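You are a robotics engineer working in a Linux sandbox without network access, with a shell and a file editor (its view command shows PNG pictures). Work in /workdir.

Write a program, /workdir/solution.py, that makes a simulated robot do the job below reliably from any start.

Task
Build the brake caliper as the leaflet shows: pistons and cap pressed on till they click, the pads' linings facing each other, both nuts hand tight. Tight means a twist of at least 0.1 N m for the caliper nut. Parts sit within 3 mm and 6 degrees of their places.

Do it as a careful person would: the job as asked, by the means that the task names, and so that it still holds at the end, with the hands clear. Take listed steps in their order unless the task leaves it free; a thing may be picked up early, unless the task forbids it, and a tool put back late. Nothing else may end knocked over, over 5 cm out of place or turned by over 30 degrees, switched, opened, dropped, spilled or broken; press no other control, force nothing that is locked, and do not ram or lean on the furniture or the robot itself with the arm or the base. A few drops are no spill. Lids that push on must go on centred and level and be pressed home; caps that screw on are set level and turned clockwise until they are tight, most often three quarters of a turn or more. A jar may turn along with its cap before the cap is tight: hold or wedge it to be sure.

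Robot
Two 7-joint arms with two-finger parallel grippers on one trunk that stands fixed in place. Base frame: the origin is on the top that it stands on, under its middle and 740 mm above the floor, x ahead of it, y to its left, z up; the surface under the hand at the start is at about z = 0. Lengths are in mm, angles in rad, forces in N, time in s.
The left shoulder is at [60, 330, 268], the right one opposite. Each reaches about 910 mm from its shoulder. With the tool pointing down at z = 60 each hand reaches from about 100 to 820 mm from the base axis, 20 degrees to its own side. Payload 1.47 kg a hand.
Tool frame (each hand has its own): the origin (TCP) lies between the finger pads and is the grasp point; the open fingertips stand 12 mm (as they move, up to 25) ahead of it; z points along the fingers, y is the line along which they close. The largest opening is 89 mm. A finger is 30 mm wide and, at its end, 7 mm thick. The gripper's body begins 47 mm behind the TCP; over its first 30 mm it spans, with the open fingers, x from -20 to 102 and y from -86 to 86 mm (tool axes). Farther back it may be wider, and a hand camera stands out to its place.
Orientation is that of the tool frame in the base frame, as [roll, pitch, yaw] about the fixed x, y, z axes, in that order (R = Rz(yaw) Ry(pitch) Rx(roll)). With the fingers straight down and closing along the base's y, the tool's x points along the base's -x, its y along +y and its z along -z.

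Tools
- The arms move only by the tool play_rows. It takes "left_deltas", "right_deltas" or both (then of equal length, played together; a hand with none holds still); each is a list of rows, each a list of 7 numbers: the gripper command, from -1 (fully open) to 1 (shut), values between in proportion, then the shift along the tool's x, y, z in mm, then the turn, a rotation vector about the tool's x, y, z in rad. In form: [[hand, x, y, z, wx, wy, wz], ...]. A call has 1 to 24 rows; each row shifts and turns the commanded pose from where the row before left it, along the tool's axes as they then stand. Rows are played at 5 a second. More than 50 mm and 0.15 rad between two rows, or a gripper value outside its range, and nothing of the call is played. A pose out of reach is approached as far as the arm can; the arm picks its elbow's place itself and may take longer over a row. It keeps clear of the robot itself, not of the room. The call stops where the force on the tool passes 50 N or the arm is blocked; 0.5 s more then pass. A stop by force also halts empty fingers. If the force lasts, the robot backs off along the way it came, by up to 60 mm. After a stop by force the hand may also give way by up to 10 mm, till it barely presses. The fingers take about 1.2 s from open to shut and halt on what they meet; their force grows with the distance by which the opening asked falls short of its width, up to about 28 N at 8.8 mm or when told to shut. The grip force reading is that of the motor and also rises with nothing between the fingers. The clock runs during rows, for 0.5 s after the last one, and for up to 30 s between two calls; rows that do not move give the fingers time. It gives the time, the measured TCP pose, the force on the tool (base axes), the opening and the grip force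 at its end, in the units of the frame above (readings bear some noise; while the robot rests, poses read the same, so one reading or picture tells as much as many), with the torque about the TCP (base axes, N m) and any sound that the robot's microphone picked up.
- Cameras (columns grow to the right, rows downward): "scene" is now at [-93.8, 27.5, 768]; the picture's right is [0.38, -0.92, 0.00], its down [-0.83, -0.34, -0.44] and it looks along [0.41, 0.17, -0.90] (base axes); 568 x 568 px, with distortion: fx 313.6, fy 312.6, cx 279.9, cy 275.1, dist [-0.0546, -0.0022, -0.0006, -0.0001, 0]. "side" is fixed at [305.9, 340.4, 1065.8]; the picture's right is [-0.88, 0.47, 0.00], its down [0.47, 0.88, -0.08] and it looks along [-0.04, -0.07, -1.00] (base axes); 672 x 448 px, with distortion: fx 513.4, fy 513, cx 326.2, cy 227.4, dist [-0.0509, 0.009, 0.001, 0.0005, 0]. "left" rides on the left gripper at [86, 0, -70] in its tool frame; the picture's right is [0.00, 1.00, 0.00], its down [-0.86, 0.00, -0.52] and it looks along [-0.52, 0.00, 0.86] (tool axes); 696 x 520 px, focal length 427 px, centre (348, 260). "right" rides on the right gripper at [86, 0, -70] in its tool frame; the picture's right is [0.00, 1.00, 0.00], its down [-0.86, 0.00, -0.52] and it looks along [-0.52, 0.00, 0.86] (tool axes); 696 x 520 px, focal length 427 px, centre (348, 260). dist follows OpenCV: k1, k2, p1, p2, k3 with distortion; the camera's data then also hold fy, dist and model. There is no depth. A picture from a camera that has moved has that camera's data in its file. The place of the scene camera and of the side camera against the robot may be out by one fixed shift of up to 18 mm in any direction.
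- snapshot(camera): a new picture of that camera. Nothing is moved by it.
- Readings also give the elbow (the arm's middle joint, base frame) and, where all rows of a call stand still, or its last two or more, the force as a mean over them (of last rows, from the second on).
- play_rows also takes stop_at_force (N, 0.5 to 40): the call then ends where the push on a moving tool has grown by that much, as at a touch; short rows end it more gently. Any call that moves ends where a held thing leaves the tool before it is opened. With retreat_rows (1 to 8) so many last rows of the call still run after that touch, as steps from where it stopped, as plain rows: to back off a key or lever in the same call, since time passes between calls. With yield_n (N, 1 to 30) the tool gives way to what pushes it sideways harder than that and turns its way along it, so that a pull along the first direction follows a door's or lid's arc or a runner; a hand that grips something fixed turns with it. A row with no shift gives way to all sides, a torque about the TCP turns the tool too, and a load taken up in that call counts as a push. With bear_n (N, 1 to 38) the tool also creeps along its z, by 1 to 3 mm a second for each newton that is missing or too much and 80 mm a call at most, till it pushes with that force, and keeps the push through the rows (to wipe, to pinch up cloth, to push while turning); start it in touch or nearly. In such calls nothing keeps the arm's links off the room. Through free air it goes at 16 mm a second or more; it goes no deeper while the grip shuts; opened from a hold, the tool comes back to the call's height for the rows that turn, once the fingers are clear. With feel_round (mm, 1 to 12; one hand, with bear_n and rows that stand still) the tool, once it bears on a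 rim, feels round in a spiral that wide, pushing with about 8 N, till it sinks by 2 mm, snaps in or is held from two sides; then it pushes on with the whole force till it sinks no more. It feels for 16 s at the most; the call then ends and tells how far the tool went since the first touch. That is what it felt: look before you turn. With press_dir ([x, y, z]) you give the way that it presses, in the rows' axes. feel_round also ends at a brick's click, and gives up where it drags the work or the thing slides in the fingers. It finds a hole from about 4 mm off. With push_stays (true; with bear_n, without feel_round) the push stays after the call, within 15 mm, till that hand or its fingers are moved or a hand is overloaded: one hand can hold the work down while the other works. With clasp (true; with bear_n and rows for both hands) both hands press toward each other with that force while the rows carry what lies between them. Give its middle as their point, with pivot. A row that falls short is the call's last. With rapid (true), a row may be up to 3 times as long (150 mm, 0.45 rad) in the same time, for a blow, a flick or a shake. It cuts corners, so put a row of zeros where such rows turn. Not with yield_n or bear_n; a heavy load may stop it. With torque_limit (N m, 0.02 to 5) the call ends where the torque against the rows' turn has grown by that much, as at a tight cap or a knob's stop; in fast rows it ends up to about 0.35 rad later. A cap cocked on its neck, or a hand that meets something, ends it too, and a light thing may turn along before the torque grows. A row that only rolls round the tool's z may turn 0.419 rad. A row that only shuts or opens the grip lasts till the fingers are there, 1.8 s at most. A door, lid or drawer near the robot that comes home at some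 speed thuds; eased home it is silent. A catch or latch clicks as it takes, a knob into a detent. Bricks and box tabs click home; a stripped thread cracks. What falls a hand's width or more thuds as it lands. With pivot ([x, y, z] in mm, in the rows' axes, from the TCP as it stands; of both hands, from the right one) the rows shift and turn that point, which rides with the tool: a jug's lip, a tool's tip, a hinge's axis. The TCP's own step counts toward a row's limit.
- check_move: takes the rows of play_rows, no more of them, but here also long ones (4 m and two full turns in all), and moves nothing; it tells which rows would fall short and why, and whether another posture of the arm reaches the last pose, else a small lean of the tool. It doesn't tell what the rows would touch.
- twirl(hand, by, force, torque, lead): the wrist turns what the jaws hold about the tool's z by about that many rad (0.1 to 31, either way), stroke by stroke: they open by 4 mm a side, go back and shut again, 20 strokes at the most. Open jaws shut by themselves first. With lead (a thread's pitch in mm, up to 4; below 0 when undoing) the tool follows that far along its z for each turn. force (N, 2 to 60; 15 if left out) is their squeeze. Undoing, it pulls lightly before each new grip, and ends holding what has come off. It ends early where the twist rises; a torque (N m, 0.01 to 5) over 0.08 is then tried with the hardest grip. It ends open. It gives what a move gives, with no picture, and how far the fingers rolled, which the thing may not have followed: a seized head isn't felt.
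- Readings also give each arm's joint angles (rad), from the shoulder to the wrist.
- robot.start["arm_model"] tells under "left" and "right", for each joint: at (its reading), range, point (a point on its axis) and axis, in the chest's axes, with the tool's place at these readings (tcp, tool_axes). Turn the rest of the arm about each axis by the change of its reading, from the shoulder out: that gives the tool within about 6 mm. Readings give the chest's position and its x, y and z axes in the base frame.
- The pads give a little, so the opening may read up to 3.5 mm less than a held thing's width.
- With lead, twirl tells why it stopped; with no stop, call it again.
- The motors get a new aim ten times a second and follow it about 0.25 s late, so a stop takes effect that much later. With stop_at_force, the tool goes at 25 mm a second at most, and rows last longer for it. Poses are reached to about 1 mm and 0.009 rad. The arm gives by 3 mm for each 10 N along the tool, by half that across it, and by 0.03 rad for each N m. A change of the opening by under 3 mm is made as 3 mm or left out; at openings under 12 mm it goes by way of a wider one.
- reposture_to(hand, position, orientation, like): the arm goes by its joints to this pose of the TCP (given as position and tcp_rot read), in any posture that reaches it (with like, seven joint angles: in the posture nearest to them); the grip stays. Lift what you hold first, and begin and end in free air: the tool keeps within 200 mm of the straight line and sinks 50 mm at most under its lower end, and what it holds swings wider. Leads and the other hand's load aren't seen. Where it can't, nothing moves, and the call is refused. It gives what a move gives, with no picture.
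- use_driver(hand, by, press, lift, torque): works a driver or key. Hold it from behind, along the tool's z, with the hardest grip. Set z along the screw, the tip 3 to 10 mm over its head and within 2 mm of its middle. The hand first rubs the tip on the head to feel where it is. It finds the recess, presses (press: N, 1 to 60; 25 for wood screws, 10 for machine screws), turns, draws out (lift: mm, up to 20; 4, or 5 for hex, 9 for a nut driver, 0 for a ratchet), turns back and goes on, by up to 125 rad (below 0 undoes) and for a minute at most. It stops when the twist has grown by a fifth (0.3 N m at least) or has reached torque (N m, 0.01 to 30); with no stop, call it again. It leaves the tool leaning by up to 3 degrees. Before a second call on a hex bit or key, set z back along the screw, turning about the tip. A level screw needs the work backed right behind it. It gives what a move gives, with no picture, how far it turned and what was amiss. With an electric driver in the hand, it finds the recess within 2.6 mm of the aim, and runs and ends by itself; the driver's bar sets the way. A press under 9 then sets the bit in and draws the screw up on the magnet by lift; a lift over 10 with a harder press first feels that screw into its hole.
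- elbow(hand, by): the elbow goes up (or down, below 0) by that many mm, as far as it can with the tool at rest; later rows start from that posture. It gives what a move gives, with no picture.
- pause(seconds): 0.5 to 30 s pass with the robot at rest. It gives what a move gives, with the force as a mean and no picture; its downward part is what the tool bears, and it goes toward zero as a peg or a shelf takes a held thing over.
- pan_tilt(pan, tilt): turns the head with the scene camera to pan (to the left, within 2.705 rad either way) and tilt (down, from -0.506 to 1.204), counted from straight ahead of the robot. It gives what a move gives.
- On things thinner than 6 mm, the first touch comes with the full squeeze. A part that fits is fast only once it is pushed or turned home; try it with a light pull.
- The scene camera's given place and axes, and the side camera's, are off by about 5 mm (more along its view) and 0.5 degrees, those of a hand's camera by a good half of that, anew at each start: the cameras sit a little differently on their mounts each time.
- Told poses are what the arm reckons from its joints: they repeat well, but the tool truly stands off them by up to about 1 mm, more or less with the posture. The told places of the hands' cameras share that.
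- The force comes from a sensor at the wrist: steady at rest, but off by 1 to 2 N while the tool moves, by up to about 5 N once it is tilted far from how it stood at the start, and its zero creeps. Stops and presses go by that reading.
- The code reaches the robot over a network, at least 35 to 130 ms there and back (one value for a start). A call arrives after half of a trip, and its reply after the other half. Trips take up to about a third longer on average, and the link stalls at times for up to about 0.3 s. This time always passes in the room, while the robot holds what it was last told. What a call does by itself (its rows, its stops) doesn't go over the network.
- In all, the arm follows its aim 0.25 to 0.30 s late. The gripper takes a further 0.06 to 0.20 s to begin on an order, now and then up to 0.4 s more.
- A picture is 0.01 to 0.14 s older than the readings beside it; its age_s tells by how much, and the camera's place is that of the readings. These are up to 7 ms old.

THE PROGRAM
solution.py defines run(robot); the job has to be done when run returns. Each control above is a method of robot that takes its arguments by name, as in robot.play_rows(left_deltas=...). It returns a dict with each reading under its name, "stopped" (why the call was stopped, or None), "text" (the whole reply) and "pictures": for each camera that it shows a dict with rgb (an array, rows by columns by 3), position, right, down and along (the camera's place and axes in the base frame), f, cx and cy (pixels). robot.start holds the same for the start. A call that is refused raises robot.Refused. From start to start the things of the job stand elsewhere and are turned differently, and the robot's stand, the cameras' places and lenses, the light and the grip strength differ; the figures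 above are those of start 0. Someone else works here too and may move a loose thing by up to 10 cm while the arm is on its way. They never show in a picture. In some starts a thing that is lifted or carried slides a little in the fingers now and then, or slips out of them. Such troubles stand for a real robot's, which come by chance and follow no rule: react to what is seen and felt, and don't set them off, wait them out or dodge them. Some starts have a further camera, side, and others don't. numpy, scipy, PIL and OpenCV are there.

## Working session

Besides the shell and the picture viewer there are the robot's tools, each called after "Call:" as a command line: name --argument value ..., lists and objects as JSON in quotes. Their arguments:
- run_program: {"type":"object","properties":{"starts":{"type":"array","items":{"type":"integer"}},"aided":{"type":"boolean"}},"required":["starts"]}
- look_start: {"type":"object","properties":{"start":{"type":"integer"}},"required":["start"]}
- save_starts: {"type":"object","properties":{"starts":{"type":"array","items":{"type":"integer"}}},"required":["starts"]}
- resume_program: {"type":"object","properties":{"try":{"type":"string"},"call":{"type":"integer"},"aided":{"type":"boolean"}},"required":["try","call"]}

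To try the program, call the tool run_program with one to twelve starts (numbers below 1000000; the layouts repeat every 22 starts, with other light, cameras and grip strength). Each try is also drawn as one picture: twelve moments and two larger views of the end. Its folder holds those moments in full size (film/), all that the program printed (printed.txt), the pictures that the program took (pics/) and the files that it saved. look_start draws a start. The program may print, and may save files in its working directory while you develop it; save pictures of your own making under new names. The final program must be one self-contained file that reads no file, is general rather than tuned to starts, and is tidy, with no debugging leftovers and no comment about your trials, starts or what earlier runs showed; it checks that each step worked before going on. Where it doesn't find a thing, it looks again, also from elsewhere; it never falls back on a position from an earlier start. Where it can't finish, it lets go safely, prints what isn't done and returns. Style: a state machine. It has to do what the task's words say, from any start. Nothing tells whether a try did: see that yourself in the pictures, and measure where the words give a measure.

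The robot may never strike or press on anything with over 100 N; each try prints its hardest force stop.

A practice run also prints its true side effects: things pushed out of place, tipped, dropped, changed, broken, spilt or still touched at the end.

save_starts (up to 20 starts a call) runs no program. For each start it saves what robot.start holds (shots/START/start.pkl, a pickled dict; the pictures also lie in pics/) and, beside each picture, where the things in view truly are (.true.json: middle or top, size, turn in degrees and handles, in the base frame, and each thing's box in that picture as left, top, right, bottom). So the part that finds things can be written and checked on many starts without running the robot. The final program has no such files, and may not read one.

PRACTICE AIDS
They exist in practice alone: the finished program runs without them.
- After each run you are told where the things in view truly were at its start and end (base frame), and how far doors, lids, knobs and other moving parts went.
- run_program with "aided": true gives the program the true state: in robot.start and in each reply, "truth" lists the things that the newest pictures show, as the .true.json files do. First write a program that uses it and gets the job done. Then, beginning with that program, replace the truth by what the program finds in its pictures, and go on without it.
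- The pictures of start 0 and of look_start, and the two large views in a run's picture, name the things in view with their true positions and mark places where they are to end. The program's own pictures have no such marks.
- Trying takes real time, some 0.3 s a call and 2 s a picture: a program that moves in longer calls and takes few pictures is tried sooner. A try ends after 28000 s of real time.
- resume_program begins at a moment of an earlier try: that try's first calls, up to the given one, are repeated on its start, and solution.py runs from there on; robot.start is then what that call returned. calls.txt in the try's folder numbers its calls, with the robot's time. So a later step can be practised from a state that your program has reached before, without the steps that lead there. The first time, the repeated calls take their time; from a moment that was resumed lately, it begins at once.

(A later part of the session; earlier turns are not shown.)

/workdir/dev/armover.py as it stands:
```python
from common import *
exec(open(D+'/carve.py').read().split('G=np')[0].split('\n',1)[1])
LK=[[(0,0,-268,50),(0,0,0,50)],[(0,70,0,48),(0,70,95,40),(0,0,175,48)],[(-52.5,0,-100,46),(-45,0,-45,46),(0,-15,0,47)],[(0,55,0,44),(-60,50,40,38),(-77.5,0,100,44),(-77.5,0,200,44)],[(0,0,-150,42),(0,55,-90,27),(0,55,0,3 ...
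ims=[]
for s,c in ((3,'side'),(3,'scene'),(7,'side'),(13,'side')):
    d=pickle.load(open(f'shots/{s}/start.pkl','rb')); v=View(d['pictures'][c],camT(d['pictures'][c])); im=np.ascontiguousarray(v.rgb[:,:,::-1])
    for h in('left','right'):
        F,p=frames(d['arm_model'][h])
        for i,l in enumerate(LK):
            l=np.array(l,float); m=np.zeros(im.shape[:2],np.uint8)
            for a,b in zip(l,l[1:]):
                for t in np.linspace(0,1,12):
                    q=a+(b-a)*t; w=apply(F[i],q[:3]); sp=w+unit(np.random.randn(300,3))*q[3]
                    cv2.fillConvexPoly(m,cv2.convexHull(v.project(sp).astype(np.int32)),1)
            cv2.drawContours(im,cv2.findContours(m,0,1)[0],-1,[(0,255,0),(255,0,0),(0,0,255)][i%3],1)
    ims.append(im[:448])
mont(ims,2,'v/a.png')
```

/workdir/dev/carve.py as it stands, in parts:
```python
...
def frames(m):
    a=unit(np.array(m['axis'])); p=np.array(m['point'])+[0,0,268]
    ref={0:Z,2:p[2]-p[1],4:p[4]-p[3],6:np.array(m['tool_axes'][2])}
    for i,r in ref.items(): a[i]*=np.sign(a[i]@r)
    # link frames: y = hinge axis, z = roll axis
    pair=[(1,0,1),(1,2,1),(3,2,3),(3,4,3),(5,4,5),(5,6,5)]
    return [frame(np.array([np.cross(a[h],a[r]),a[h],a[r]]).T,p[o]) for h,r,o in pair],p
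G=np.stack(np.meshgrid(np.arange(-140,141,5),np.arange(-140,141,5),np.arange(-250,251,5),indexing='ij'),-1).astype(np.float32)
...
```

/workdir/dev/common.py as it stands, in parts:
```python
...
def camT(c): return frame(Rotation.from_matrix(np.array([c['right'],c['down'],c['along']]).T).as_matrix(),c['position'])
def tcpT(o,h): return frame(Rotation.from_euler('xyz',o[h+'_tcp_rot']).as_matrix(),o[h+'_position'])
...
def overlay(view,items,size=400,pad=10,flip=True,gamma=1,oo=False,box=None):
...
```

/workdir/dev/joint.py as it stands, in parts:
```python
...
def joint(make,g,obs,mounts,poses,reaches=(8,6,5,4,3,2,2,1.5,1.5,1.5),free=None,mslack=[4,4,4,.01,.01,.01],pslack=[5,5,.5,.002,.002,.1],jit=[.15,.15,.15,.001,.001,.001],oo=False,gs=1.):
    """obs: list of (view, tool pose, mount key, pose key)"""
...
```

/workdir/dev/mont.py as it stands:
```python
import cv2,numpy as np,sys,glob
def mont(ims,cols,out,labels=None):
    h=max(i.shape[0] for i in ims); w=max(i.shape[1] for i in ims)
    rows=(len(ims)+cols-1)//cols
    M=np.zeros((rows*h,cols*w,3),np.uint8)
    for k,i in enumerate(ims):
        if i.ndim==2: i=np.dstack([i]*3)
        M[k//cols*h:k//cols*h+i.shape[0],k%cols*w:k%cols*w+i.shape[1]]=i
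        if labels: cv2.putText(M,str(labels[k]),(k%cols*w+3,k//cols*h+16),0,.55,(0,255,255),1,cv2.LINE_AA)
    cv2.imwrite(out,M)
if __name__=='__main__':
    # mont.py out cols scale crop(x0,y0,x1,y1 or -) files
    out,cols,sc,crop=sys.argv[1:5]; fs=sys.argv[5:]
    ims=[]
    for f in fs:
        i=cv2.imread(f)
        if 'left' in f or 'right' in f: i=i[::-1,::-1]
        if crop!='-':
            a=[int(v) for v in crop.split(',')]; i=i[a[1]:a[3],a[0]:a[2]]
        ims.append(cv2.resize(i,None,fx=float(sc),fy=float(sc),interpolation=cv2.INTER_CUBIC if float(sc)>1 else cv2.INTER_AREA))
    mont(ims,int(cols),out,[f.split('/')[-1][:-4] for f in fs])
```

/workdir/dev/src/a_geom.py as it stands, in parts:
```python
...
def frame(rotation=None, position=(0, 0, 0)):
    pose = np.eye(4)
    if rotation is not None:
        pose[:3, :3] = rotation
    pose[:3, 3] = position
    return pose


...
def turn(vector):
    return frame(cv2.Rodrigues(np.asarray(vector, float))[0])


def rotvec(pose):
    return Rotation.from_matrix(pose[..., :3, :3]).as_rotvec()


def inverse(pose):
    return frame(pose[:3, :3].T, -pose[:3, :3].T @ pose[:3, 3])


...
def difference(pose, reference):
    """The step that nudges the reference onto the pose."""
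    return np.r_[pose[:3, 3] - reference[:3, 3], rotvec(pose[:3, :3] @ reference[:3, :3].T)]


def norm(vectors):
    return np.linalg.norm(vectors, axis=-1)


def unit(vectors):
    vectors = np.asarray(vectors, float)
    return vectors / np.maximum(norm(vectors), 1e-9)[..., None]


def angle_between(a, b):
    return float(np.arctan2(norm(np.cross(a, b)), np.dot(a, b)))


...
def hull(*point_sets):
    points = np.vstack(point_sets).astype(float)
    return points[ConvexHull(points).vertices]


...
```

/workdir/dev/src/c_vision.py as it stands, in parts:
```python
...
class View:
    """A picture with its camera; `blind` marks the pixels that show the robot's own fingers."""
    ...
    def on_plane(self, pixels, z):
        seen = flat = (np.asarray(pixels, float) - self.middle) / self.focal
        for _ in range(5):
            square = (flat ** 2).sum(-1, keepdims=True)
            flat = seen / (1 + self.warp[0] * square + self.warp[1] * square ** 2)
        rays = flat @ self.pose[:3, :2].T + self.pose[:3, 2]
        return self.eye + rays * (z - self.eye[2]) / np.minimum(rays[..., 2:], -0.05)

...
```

View /workdir/v/a.png

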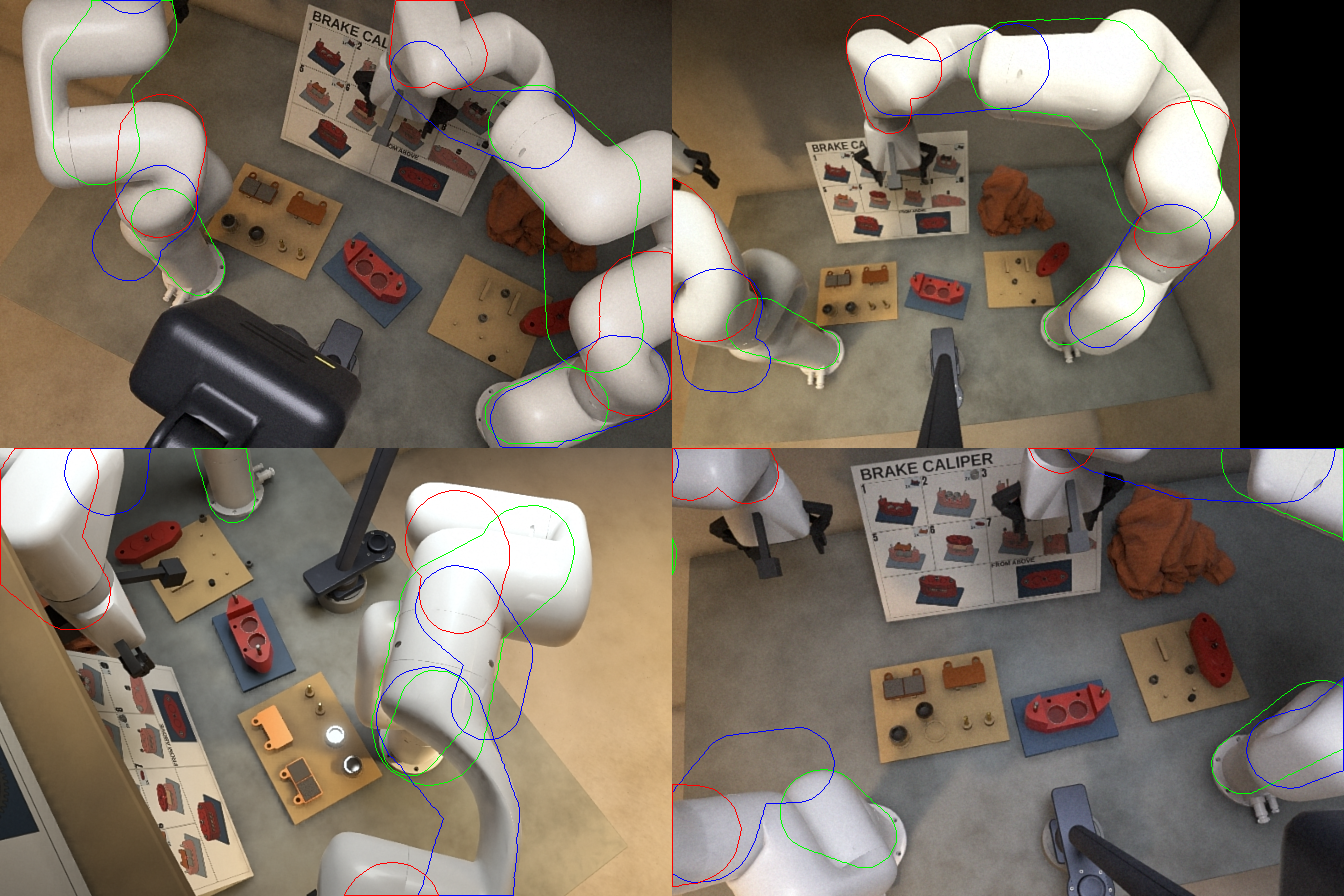

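```bash
cd /workdir; sed -i 's/np.array(\[np.cross(a\[h\],a\[r\]),a\[h\],a\[r\]\])/np.array([np.cross(a[h],a[r]),a[h]*m["axis"][0][2],a[r]])/' dev/carve.py
python3 - <<'E'
s=open('dev/armover.py').read()
import re
s=re.sub(r'LK=.*','LK=[[(0,0,-268,48),(0,0,0,48)],[(0,62,0,48),(0,72,90,38),(0,0,175,48)],[(-52.5,0,-100,46),(-48,5,-45,46),(0,18,0,47)],[(0,-75,0,42),(-65,-70,45,40),(-77.5,0,100,46),(-77.5,0,190,44)],[(0,0,-160,42),(0,-60,-85,27),(0,-62,0,34)],[(0,0,0,36),(-76,0,8,42),(-76,0,97,40)]]',s,1)
s=s.replace("((3,'side'),(3,'scene'),(7,'side'),(13,'side'))","((3,'side'),(3,'scene'),(7,'side'),(2,'side'))")
open('dev/armover.py','w').write(s)
E
python3 dev/armover.py
```

```text
<stdin>:3: DeprecationWarning: 'count' is passed as positional argument
```

View /workdir/v/a.png

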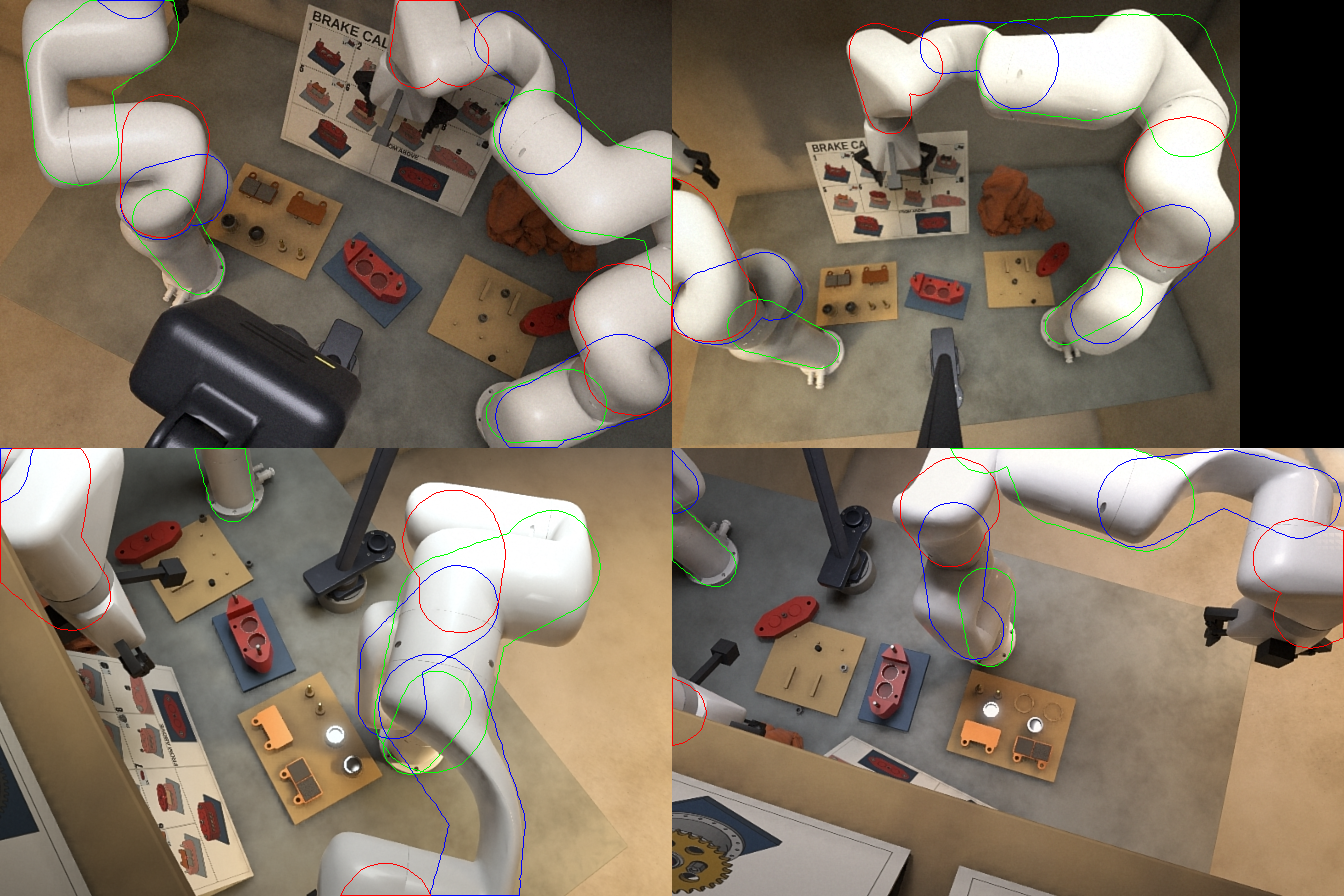

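```bash
cd /workdir; cat > /tmp/a.py <<'E'
import sys; sys.path.insert(0,'dev')
from common import *
def V(s,c='side'):
    d=pickle.load(open(f'shots/{s}/start.pkl','rb')); return View(d['pictures'][c],camT(d['pictures'][c]))
def tri(*obs):
    A=0;b=0
    for s,px in obs:
        v=V(s); r=unit(v.on_plane(px,0)-v.eye); P=np.eye(3)-np.outer(r,r); A=A+P; b=b+P@v.eye
    return np.linalg.solve(A,b)
print('front',tri((7,(312,140)),(2,(160,135)),(3,(350,324)),(13,(394,341)),(1,(535,325))))
print('knob',tri((7,(378,96)),(2,(184,70)),(1,(533,412)),(6,(540,160))))
print('foot',tri((7,(345,115)),(2,(165,100)),(13,(402,392))))
N=[];b=[]
for s,p,q in ((2,(0,265),(610,448)),(0,(35,0),(295,448)),(6,(155,0),(20,448)),(5,(672,152),(385,448))):
    v=V(s); n=unit(np.cross(v.on_plane(p,0)-v.eye,v.on_plane(q,0)-v.eye)); N.append(n[[0,2]]); b.append(n@v.eye); print(n)
print('shelf',np.linalg.lstsq(np.array(N),b))
S=pickle.load(open('runs/006_start14/shots.pkl','rb')); M=pickle.load(open('dev/m14.pkl','rb'))
# hand outline in tool frame from side pictures
def tool(i,px,axis,val=0):
    s=S[i]; C=inverse(tcpT(s['o'],'right'))@tcpT(s['o'],'left')@M['left']; u=np.array([695-(px[0]+100),519-px[1]]); r=C[:3,:3]@np.r_[(u-[347.5,259.5])/427,1]
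    return (C[:3,3]+r*(val-C[axis,3])/r[axis]).round(0)
print([tool(37,p,1) for p in ((161,104),(161,168),(200,168),(210,195),(297,195),(304,60),(192,60),(303,105),(357,170),(388,193),(408,160),(382,138))])
print('open',[tool(48,p,0) for p in ((116,182),(135,228),(158,245),(158,294),(166,307),(165,155),(168,205),(172,70),(329,40),(248,220))])
print('shut',[tool(40,p,0) for p in ((168,232),(172,210),(205,245),(222,262),(227,312),(237,326))])
print([(S[i]['o']['right_finger_gap']) for i in (40,42,44,46,48)])
for i in (40,42,44,46,48):
    g=S[i]['pic']['rgb'][::-1,::-1][:,100:600].astype(float).mean(2); c=int(round(248+(S[i]['o']['right_finger_gap']/2+4)*1.53)); col=g[295:345,c-1:c+2].mean(1); k=np.argmax(np.diff(col)); d=np.diff(col)[k-1:k+2]
    print(S[i]['o']['right_finger_gap'],(295+k+.5+(d@[-1,0,1])/d.sum()))
E
python3 /tmp/a.py; grep -n -B1 -A1 -i "block" runs/006*/calls.txt; awk '$2=="half"||$2=="nut"' runs/006*/log.txt
```

```text
front [ 64.41   1.23 115.01]
knob [-47.03  33.7  198.33]
foot [-13.49  -0.88 125.25]
[1.   0.01 0.02]
[0.97 0.06 0.22]
[0.9  0.09 0.43]
[-0.95  0.09 -0.29]
shelf (array([375.33, 801.6 ]), array([2269.46]), np.int32(2), array([1.97, 0.31]))
[array([ -58.,    0., -124.]), array([-58.,   0., -81.]), array([-32.,   0., -81.]), array([-25.,   0., -63.]), array([ 33.,   0., -63.]), array([  37.,    0., -153.]), array([ -38.,    0., -153.]), array([  37.,    0., -123.]), array([ 73.,   0., -80.]), array([ 94.,   0., -65.]), array([107.,   0., -87.]), array([  90.,    0., -102.])]
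open [array([  0.,  88., -72.]), array([  0.,  75., -41.]), array([  0.,  60., -30.]), array([ 0., 60.,  3.]), array([ 0., 54., 12.]), array([  0.,  55., -90.]), array([  0.,  53., -56.]), array([   0.,   50., -146.]), array([   0.,  -54., -166.]), array([  0.,  -0., -46.])]
shut [array([  0.,  53., -38.]), array([  0.,  50., -53.]), array([  0.,  28., -30.]), array([  0.,  17., -18.]), array([ 0., 14., 15.]), array([ 0.,  7., 25.])]
[0.0, 22.0, 44.6, 67.0, 88.9]
0.0 327.0133333333333
22.0 328.3810810810811
44.6 325.890625
67.0 319.631221719457
88.9 308.44117647058823
7 nut right [252.7 -30.   52.4] [252.893 -29.878  51.875] [ 0.592 -0.017  0.41   2.655  0.014  0.506  0.948]
8 nut right [270.1 -29.7  57.6] [271.02  -29.124  57.393] [0.473 0.213 0.33  2.33  0.293 0.96  0.552]
9 nut right [258.9 -13.6  52.1] [260.192 -13.013  51.875] [ 0.654  0.035  0.349  2.597 -0.012  0.511  1.873]
10 nut right [271.   -8.2  51.8] [271.631  -8.008  51.875] [ 0.668  0.07   0.316  2.553 -0.04   0.527  2.475]
11 nut right [269.3   6.5  38.1] [269.938   6.989  37.233] [ 0.871  0.41   0.286  2.103 -0.394  1.122  2.883]
12 half right [ 238.7 -208.7  128.4] [ 238.414 -208.53   127.45 ] [ 0.696 -0.866 -0.117  3.012 -0.105  0.997  2.133]
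13 half right [ 250.4 -199.4  127.4] [ 250.4 -199.3  127.5] [ 0.916 -0.803 -0.354  2.964 -0.309  0.977  1.011]
14 half right [ 249.8 -197.8  127.1] [ 249.8 -197.8  127. ] [ 0.899 -0.791 -0.323  2.964 -0.284  0.97   0.63 ]
15 half right [ 238.  -144.9  112.3] [ 238.506 -144.455  112.761] [ 1.299 -0.234 -0.304  2.621 -0.318  1.162 -0.333]
```

```bash
cd /workdir; cat > dev/src/e_kin.py <<'E'


# --------------------------------------------------------------------------- the arms' kinematics

WIDEST = 88.9
UPPER_ARM, FOREARM, WRIST = np.array([52.5, 0, 293]), np.array([-77.5, 0, 342.5]), np.array([-76, 0, 247])
DOWN = turn(PI * Y)


def beads(*balls, step=1.0):
    """Fills a chain of balls (x, y, z, radius) with more of them, `step` radii apart."""
    balls = np.array(balls, float)
    chain = [balls[:1]]
    for a, b in zip(balls, balls[1:]):
        chain.append(np.linspace(a, b, int(np.ceil(norm(b[:3] - a[:3]) / (step * min(a[3], b[3])))) + 1)[1:])
    return np.vstack(chain)


LINK_BALLS = [
    beads((0, 0, -250, 50), (0, 0, -30, 48), (0, -15, 0, 48)),
    beads((0, 62, 0, 48), (0, 72, 90, 38), (0, 0, 175, 48), step=1.4),
    beads((-52.5, 0, -100, 46), (-48, 5, -45, 46), (0, 18, 0, 47), step=1.6),
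    beads((0, -75, 0, 42), (-65, -70, 45, 40), (-77.5, 0, 100, 46), (-77.5, 0, 190, 44), step=1.2),
    beads((0, 0, -160, 42), (0, -60, -85, 27), (0, -62, 0, 34), step=1.8),
    beads((0, 0, 0, 36), (-76, 0, 8, 42), (-76, 0, 85, 42)),
]
HEAD_BALLS = np.vstack([beads((0, 0, 10, 46), (0, 0, 70, 46)), beads((45, 0, 105, 32), (-50, 10, 130, 45)),
                        beads((-15, 0, 140, 32), (-140, 0, 700, 32), step=1.5), [(-130, 0, 800, 150)]])


def finger_length(gap):
    """How far the fingertips stand ahead of the TCP: they swing forward as they close."""
    return np.sqrt(55.0 ** 2 - (gap / 2 - 9.0) ** 2) - 29.7


def hand_balls(gap):
    """The hand as balls in the tool frame: the bulky ones, and the fine ones of the fingers."""
    half, tip = gap / 2, finger_length(gap)
    bulky = [(92, 0, -83, 23), (55, 0, -112, 14), (-42, 0, -103, 26)]
    fine = []
    for side in (1, -1):
        bulky += [(0, 24 * side, -79, 34), (0, 18 * side, -125, 39), (0, side * (44 + 0.75 * half), -45 - 0.55 * half, 14)]
        fine += [(x, side * (half + 3.4), tip - z, 3.4) for x in np.linspace(-12.6, 12.6, 7) for z in (3.4, 9, 16, 25, 36)]
        fine += [(x, side * (half + 10), tip - z, 5) for x in (-3.5, 3.5) for z in (14, 22, 31)]
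        fine += [(0, side * (half + 12), tip - 43, 11), (0, side * (half + 26), tip - 59, 11)]
    return np.array(bulky, float), np.array(fine, float)


def about(axis, angles):
    """A stack of turns about y (1) or z (2)."""
    i, j = (axis + 1) % 3, (axis + 2) % 3
    turns = np.zeros((len(angles), 3, 3))
    turns[:, axis, axis] = 1
    turns[:, i, i] = turns[:, j, j] = np.cos(angles)
    turns[:, j, i] = np.sin(angles)
    turns[:, i, j] = -turns[:, j, i]
    return turns


def placed_balls(rotations, origins, balls):
    centres = balls[:, :3] @ rotations.transpose(0, 2, 1) + origins[:, None]
    return np.concatenate([centres, np.broadcast_to(balls[:, 3:], centres.shape[:2] + (1,))], 2)


def gap_between(a, b):
    """The least distance between two sets of balls, for each entry of a stack."""
    square = (a[..., :3] ** 2).sum(-1)[..., :, None] + (b[..., :3] ** 2).sum(-1)[..., None, :] \
        - 2 * a[..., :3] @ np.swapaxes(b[..., :3], -1, -2)
    return (np.sqrt(np.maximum(square, 0)) - a[..., :, None, 3] - b[..., None, :, 3]).min((-1, -2))


class Chain:
    """One arm's joints and links. Postures are stacks of seven joint readings."""

    def __init__(self, model, chest):
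        self.mirror = np.sign(model["axis"][0][2])
        self.signs = np.array([self.mirror, 1] * 3 + [self.mirror])
        self.shoulder = np.add(model["point"][0], chest)
        self.low, self.high = np.array(model["range"]).T
        self.link_balls = [balls * [1, self.mirror, 1, 1] for balls in LINK_BALLS]

    def links(self, postures):
        """Axes and origin of each link; the last is the tool."""
        angles = np.atleast_2d(postures) * self.signs + [0, 0, 0, 0, 0, 0, PI]
        axes = list(itertools.accumulate((about(2 - i % 2, angles[:, i]) for i in range(7)), np.matmul))
        shoulder = np.tile(self.shoulder, (len(angles), 1))
        elbow = shoulder + axes[2] @ UPPER_ARM
        wrist = elbow + axes[3] @ FOREARM
        return axes, [shoulder, shoulder, elbow, elbow, wrist, wrist, wrist + axes[5] @ WRIST]

    def tool(self, posture):
        axes, origins = self.links(posture)
        return frame(axes[6][0], origins[6][0])

    def balls(self, postures, *on_tool):
        """The balls of each link, then those of each set that rides on the tool."""
        axes, origins = self.links(postures)
        return [placed_balls(axes[min(i, 6)], origins[min(i, 6)], balls)
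                for i, balls in enumerate([*self.link_balls, *on_tool])]

    def headroom(self, postures):
        return np.minimum(postures - self.low, self.high - postures)

    def postures_for(self, pose):
        """Postures all along the arm's self-motion that put the tool at the pose."""
        q7 = np.linspace(self.low[6], self.high[6], 700)
        hand = pose[:3, :3] @ about(2, -q7 - PI)
        back = np.einsum("nji,nj->ni", hand, self.shoulder - pose[:3, 3] + hand @ WRIST)
        a, b = norm(UPPER_ARM), norm(FOREARM)
        found = []
        with np.errstate(invalid="ignore"):
            q4 = angle_between(UPPER_ARM, FOREARM) + np.arccos((norm(back) ** 2 - a * a - b * b) / (2 * a * b))
            folded = -FOREARM - about(1, -q4) @ UPPER_ARM
            roll = np.arcsin(-back[:, 1] / folded[:, 0])
            for q5 in (roll, PI - roll):
                q6 = np.arctan2(folded[:, 0] * np.cos(q5), folded[:, 2]) - np.arctan2(back[:, 0], back[:, 2])
                upper = hand @ about(1, -q6) @ about(2, -q5) @ about(1, -q4)
                q1, q3 = np.arctan2(upper[:, 1, 2], upper[:, 0, 2]), np.arctan2(upper[:, 2, 1], -upper[:, 2, 0])
                q2 = np.arccos(upper[:, 2, 2])
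                found += [np.c_[q1, q2, q3, q4, q5, q6, q7], np.c_[q1 + PI, -q2, q3 + PI, q4, q5, q6, q7]]
            found = ((np.vstack(found) + PI) % (2 * PI) - PI) * self.signs
            found = found[(self.headroom(found) > 0.05).all(1)]
        return found[np.unique(np.round(found[:, [0, 2, 4]] / 0.35), axis=0, return_index=True)[1]]

    def follow(self, postures, pose):
        """Where each posture gets to if the tool moves on to the pose by the least joint motion, and its miss."""
        postures = np.array(postures, ndmin=2)
        for _ in range(40):
            axes, origins = self.links(postures)
            miss = np.c_[(pose[:3, 3] - origins[6]) / 300, rotvec(pose[:3, :3] @ axes[6].transpose(0, 2, 1))]
            if np.median(norm(miss)) < 1e-4:
                break
            joints = np.stack([axes[i][:, :, 2 - i % 2] for i in range(7)], 1)
            levers = origins[6][:, None] - np.stack([origins[i] for i in (0, 0, 0, 2, 4, 4, 6)], 1)
            jacobian = np.concatenate([np.cross(joints, levers) / 300, joints], 2)
            miss *= np.minimum(1, 0.15 / np.maximum(norm(miss), 1e-9))[:, None]
            gram = jacobian.transpose(0, 2, 1) @ jacobian + 1e-3 * np.eye(6)
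            postures += (jacobian @ np.linalg.solve(gram, miss[..., None]))[..., 0]
        return postures, norm(miss) * 300
E
cat > /tmp/a.py <<'E'
import sys; sys.path.insert(0,'dev')
from common import *
import re,time
d=pickle.load(open('shots/3/start.pkl','rb'))
C={h:Chain(d['arm_model'][h],d['chest position']) for h in('left','right')}
for l in open('runs/004_start3/printed.txt'):
    h=l.split()[0]; g=[np.array(x.replace(',',' ').split(),float) for x in re.findall(r'\[(.*?)\]',l)]
    q=g[3]; b=C[h].balls(q,*hand_balls(88)); cat=lambda *i:np.concatenate([b[k] for k in i],1)
    T=C[h].tool(q); t=time.time(); Q=C[h].postures_for(T); t=time.time()-t
    if norm(g[1]-g[2])>2.5: print(h,T[:3,3]-g[1],'short',round(norm(g[1]-g[2])),'self',[round(float(gap_between(cat(i),cat(0,1,2))[0])) for i in(4,5,6,7)],gap_between(cat(6),cat(3,4)),gap_between(cat(3),cat(0,1)),'lim',C[h].headroom(q).min().round(2),len(Q),max([norm(difference(C[h].tool(x),T)) for x in Q]+[0])<1e-6,round(t,3))
E
python3 /tmp/a.py
```

```text
right [ 0.28 -0.11  0.18] short 3 self [95, 113, 84, 92] [53.96] [59.35] lim -0.01 74 True 0.003
right [-0.06 -0.24 -0.11] short 4 self [87, 115, 84, 92] [79.31] [59.35] lim 0.26 77 True 0.003
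right [ 0.07 -0.11  0.16] short 47 self [101, 148, 143, 179] [76.03] [59.35] lim 0.38 86 True 0.004
right [-0.38  0.2  -0.01] short 49 self [102, 148, 119, 202] [73.23] [59.35] lim 0.38 84 True 0.004
right [-0.1  -0.37 -0.15] short 60 self [110, 259, 194, 201] [74.39] [59.35] lim 0.3 87 True 0.003
right [-0.06 -0.14 -0.04] short 52 self [110, 185, 162, 167] [53.64] [59.35] lim -0.01 89 True 0.004
right [-0.32 -0.21  0.28] short 37 self [110, 185, 162, 166] [53.75] [59.35] lim 0.0 92 True 0.004
right [-0.21  0.16 -0.18] short 187 self [110, 269, 193, 189] [73.51] [59.35] lim 0.27 76 True 0.003
right [-0.35  0.41  0.46] short 158 self [110, 248, 182, 174] [51.6] [59.35] lim 0.0 83 True 0.004
left [-0.25  0.12 -0.48] short 86 self [21, 49, 88, 103] [73.25] [35.91] lim 0.05 70 True 0.003
left [-0.34 -0.02 -0.46] short 86 self [30, 64, 97, 108] [74.53] [42.55] lim 0.08 61 True 0.003
left [ 0.49 -0.08  0.04] short 86 self [102, 161, 163, 179] [79.76] [59.35] lim 0.4 83 True 0.003
```

```bash
cd /workdir && ls -R dev | head -80 && cat dev/src/a_geom.py
```

```text
dev:
armover.py
ba.py
carve.py
common.py
geo_body.py
geo_fing.py
geo_parts.py
joint.py
lib0.py
m14.pkl
mont.py
src

dev/src:
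a_geom.py
c_vision.py
e_kin.py
import itertools
from dataclasses import dataclass, field

import cv2
import numpy as np
from scipy.spatial import ConvexHull
from scipy.spatial.transform import Rotation

# --------------------------------------------------------------------------- geometry

X, Y, Z = np.eye(3)
PI = np.pi


def frame(rotation=None, position=(0, 0, 0)):
    pose = np.eye(4)
    if rotation is not None:
        pose[:3, :3] = rotation
    pose[:3, 3] = position
    return pose


def shift(x=0.0, y=0.0, z=0.0):
    return frame(position=(x, y, z))


def turn(vector):
    return frame(cv2.Rodrigues(np.asarray(vector, float))[0])


def rotvec(pose):
    return Rotation.from_matrix(pose[..., :3, :3]).as_rotvec()


def inverse(pose):
    return frame(pose[:3, :3].T, -pose[:3, :3].T @ pose[:3, 3])


def apply(pose, points):
    return np.asarray(points, float) @ pose[:3, :3].T + pose[:3, 3]


def nudged(pose, step):
    """The pose shifted by step[:3] and turned about its origin by step[3:], in its parent's axes."""
    return frame(turn(step[3:])[:3, :3] @ pose[:3, :3], pose[:3, 3] + step[:3])


def difference(pose, reference):
    """The step that nudges the reference onto the pose."""
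    return np.r_[pose[:3, 3] - reference[:3, 3], rotvec(pose[:3, :3] @ reference[:3, :3].T)]


def norm(vectors):
    return np.linalg.norm(vectors, axis=-1)


def unit(vectors):
    vectors = np.asarray(vectors, float)
    return vectors / np.maximum(norm(vectors), 1e-9)[..., None]


def angle_between(a, b):
    return float(np.arctan2(norm(np.cross(a, b)), np.dot(a, b)))


def aligning(a, b):
    """The smallest turn that takes direction a to direction b."""
    axis = np.cross(a, b)
    if norm(axis) < 1e-9:
        axis = np.cross(a, X if abs(a[0]) < 0.9 else Y)
    return turn(unit(axis) * angle_between(a, b))


def heading(vector):
    return float(np.arctan2(vector[1], vector[0]))


def circle(radius, centre=(0, 0), corners=48):
    angles = np.arange(corners) * 2 * PI / corners
    return np.c_[np.cos(angles), np.sin(angles)] * radius + centre


def hull(*point_sets):
    points = np.vstack(point_sets).astype(float)
    return points[ConvexHull(points).vertices]


def rectangle(x0, x1, y0, y1, rounding=0.0):
    corners = itertools.product((x0 + rounding, x1 - rounding), (y0 + rounding, y1 - rounding))
    return hull(*[circle(rounding, corner, 24) for corner in corners])


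class Layer:
    """A convex outline with round holes, drawn out from z0 to z1.

    `edges` names what shows in a picture: t(op rim), b(ottom rim), s(ides).
    """

    CELL = 0.25
    BORDER = 12.0

    def __init__(self, outline, z0, z1, holes=(), edges="tbs"):
        self.outline, self.z0, self.z1, self.holes, self.edges = outline, z0, z1, holes, edges
        self.cell = max(self.CELL, np.ptp(outline, axis=0).max() / 600)
        self.corner = outline.min(0) - self.BORDER
        columns, rows = np.ceil((outline.max(0) + self.BORDER - self.corner) / self.cell).astype(int)
        mask = np.zeros((rows, columns), np.uint8)
        for contour, value in [(outline, 1)] + [(hole, 0) for hole in holes]:
            cv2.fillPoly(mask, [np.round((contour - self.corner) / self.cell * 16).astype(np.int32)], value, shift=4)
        outside, inside = (cv2.distanceTransform(m, cv2.DIST_L2, 5) for m in (1 - mask, mask))
        self.map = (outside - inside) * self.cell

    def distance(self, points):
        cells = (points[..., :2] - self.corner) / self.cell
        kept = np.clip(cells, 0, np.array(self.map.shape[::-1]) - 1)
        index = (kept + 0.5).astype(int)
        across = self.map[index[..., 1], index[..., 0]] + norm(cells - kept) * self.cell
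        along = np.maximum(self.z0 - points[..., 2], points[..., 2] - self.z1)
        return np.where((across > 0) & (along > 0), np.hypot(across, along), np.maximum(across, along))

    def edge_samples(self, spacing):
        """Rows of point, tangent and the normals of the two faces that meet there."""
        rows = []
        for contour in [self.outline] + [hole[::-1] for hole in self.holes]:
            sides = np.roll(contour, -1, 0) - contour
            tangents = np.c_[unit(sides), np.zeros(len(sides))]
            normals = np.cross(tangents, Z)
            ends = np.cumsum(norm(sides))
            count = max(16, int(ends[-1] / spacing))
            for at in (np.arange(count) + 0.5) * ends[-1] / count:
                i = np.searchsorted(ends, at)
                point = contour[i] + sides[i] - tangents[i, :2] * (ends[i] - at)
                for letter, z, face in (("t", self.z1, Z), ("b", self.z0, -Z)):
                    if letter in self.edges:
                        rows.append([[*point, z], tangents[i], normals[i], face])
            if contour is self.outline and "s" in self.edges:
                count = int((self.z1 - self.z0) / spacing)
                for i, k in itertools.product(range(len(contour)), range(count)):
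                    z = self.z0 + (k + 0.5) * (self.z1 - self.z0) / count
                    rows.append([[*contour[i], z], Z, normals[i], normals[i - 1]])
        return np.array(rows).reshape(-1, 4, 3)


class Shape:
    """A solid made of layers; `lines` are layers whose rims show as thin bright lines on it."""

    RAY_STEPS = np.array([0.8, 1.5, 2.5, 4, 6, 8.5, 11.5, 15, 19, 24, 30, 37, 45, 55, 70])

    def __init__(self, layers, spacing=2.0, lines=()):
        self.layers = layers
        corners = np.vstack([np.c_[layer.outline, np.full(len(layer.outline), z)]
                             for layer in layers for z in (layer.z0, layer.z1)])
        self.corners = corners[ConvexHull(corners).vertices]
        self.centre = (corners.min(0) + corners.max(0)) / 2
        self.radius = norm(corners - self.centre).max()
        samples = [layer.edge_samples(spacing) for layer in [*layers, *lines]]
        is_line = np.concatenate([np.full(len(s), i >= len(layers)) for i, s in enumerate(samples)])
        samples = np.vstack(samples)
        beside = 0.7 * (samples[:, 2] - samples[:, 3])
        bare = is_line | (np.minimum(*(self.distance(samples[:, 0] + k * beside) for k in (1, -1))) > -0.4)
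        self.is_line = is_line[bare]
        self.points, self.tangents, self.face_a, self.face_b = samples[bare].transpose(1, 0, 2)
        self.is_crease = (self.face_a * self.face_b).sum(1) < 0.7

    def distance(self, points):
        return np.min([layer.distance(points) for layer in self.layers], axis=0)

    def hides(self, points, eye):
        """Which points lie behind the solid as seen from the eye (all in its own frame)."""
        along = points[:, None] + unit(eye - points)[:, None] * self.RAY_STEPS[:, None]
        return (self.distance(along) < -0.3).any(1)

    def visible(self, eye, outline_only=False):
        """Indices of the edge samples that show from the eye."""
        sight = eye - self.points
        front_a, front_b = (sight * self.face_a).sum(1) > 0, (sight * self.face_b).sum(1) > 0
        shown = front_a != front_b
        if not outline_only:
            shown |= self.is_crease & front_a
        index = np.flatnonzero(shown)
        return index[~self.hides(self.points[index], eye)]
```

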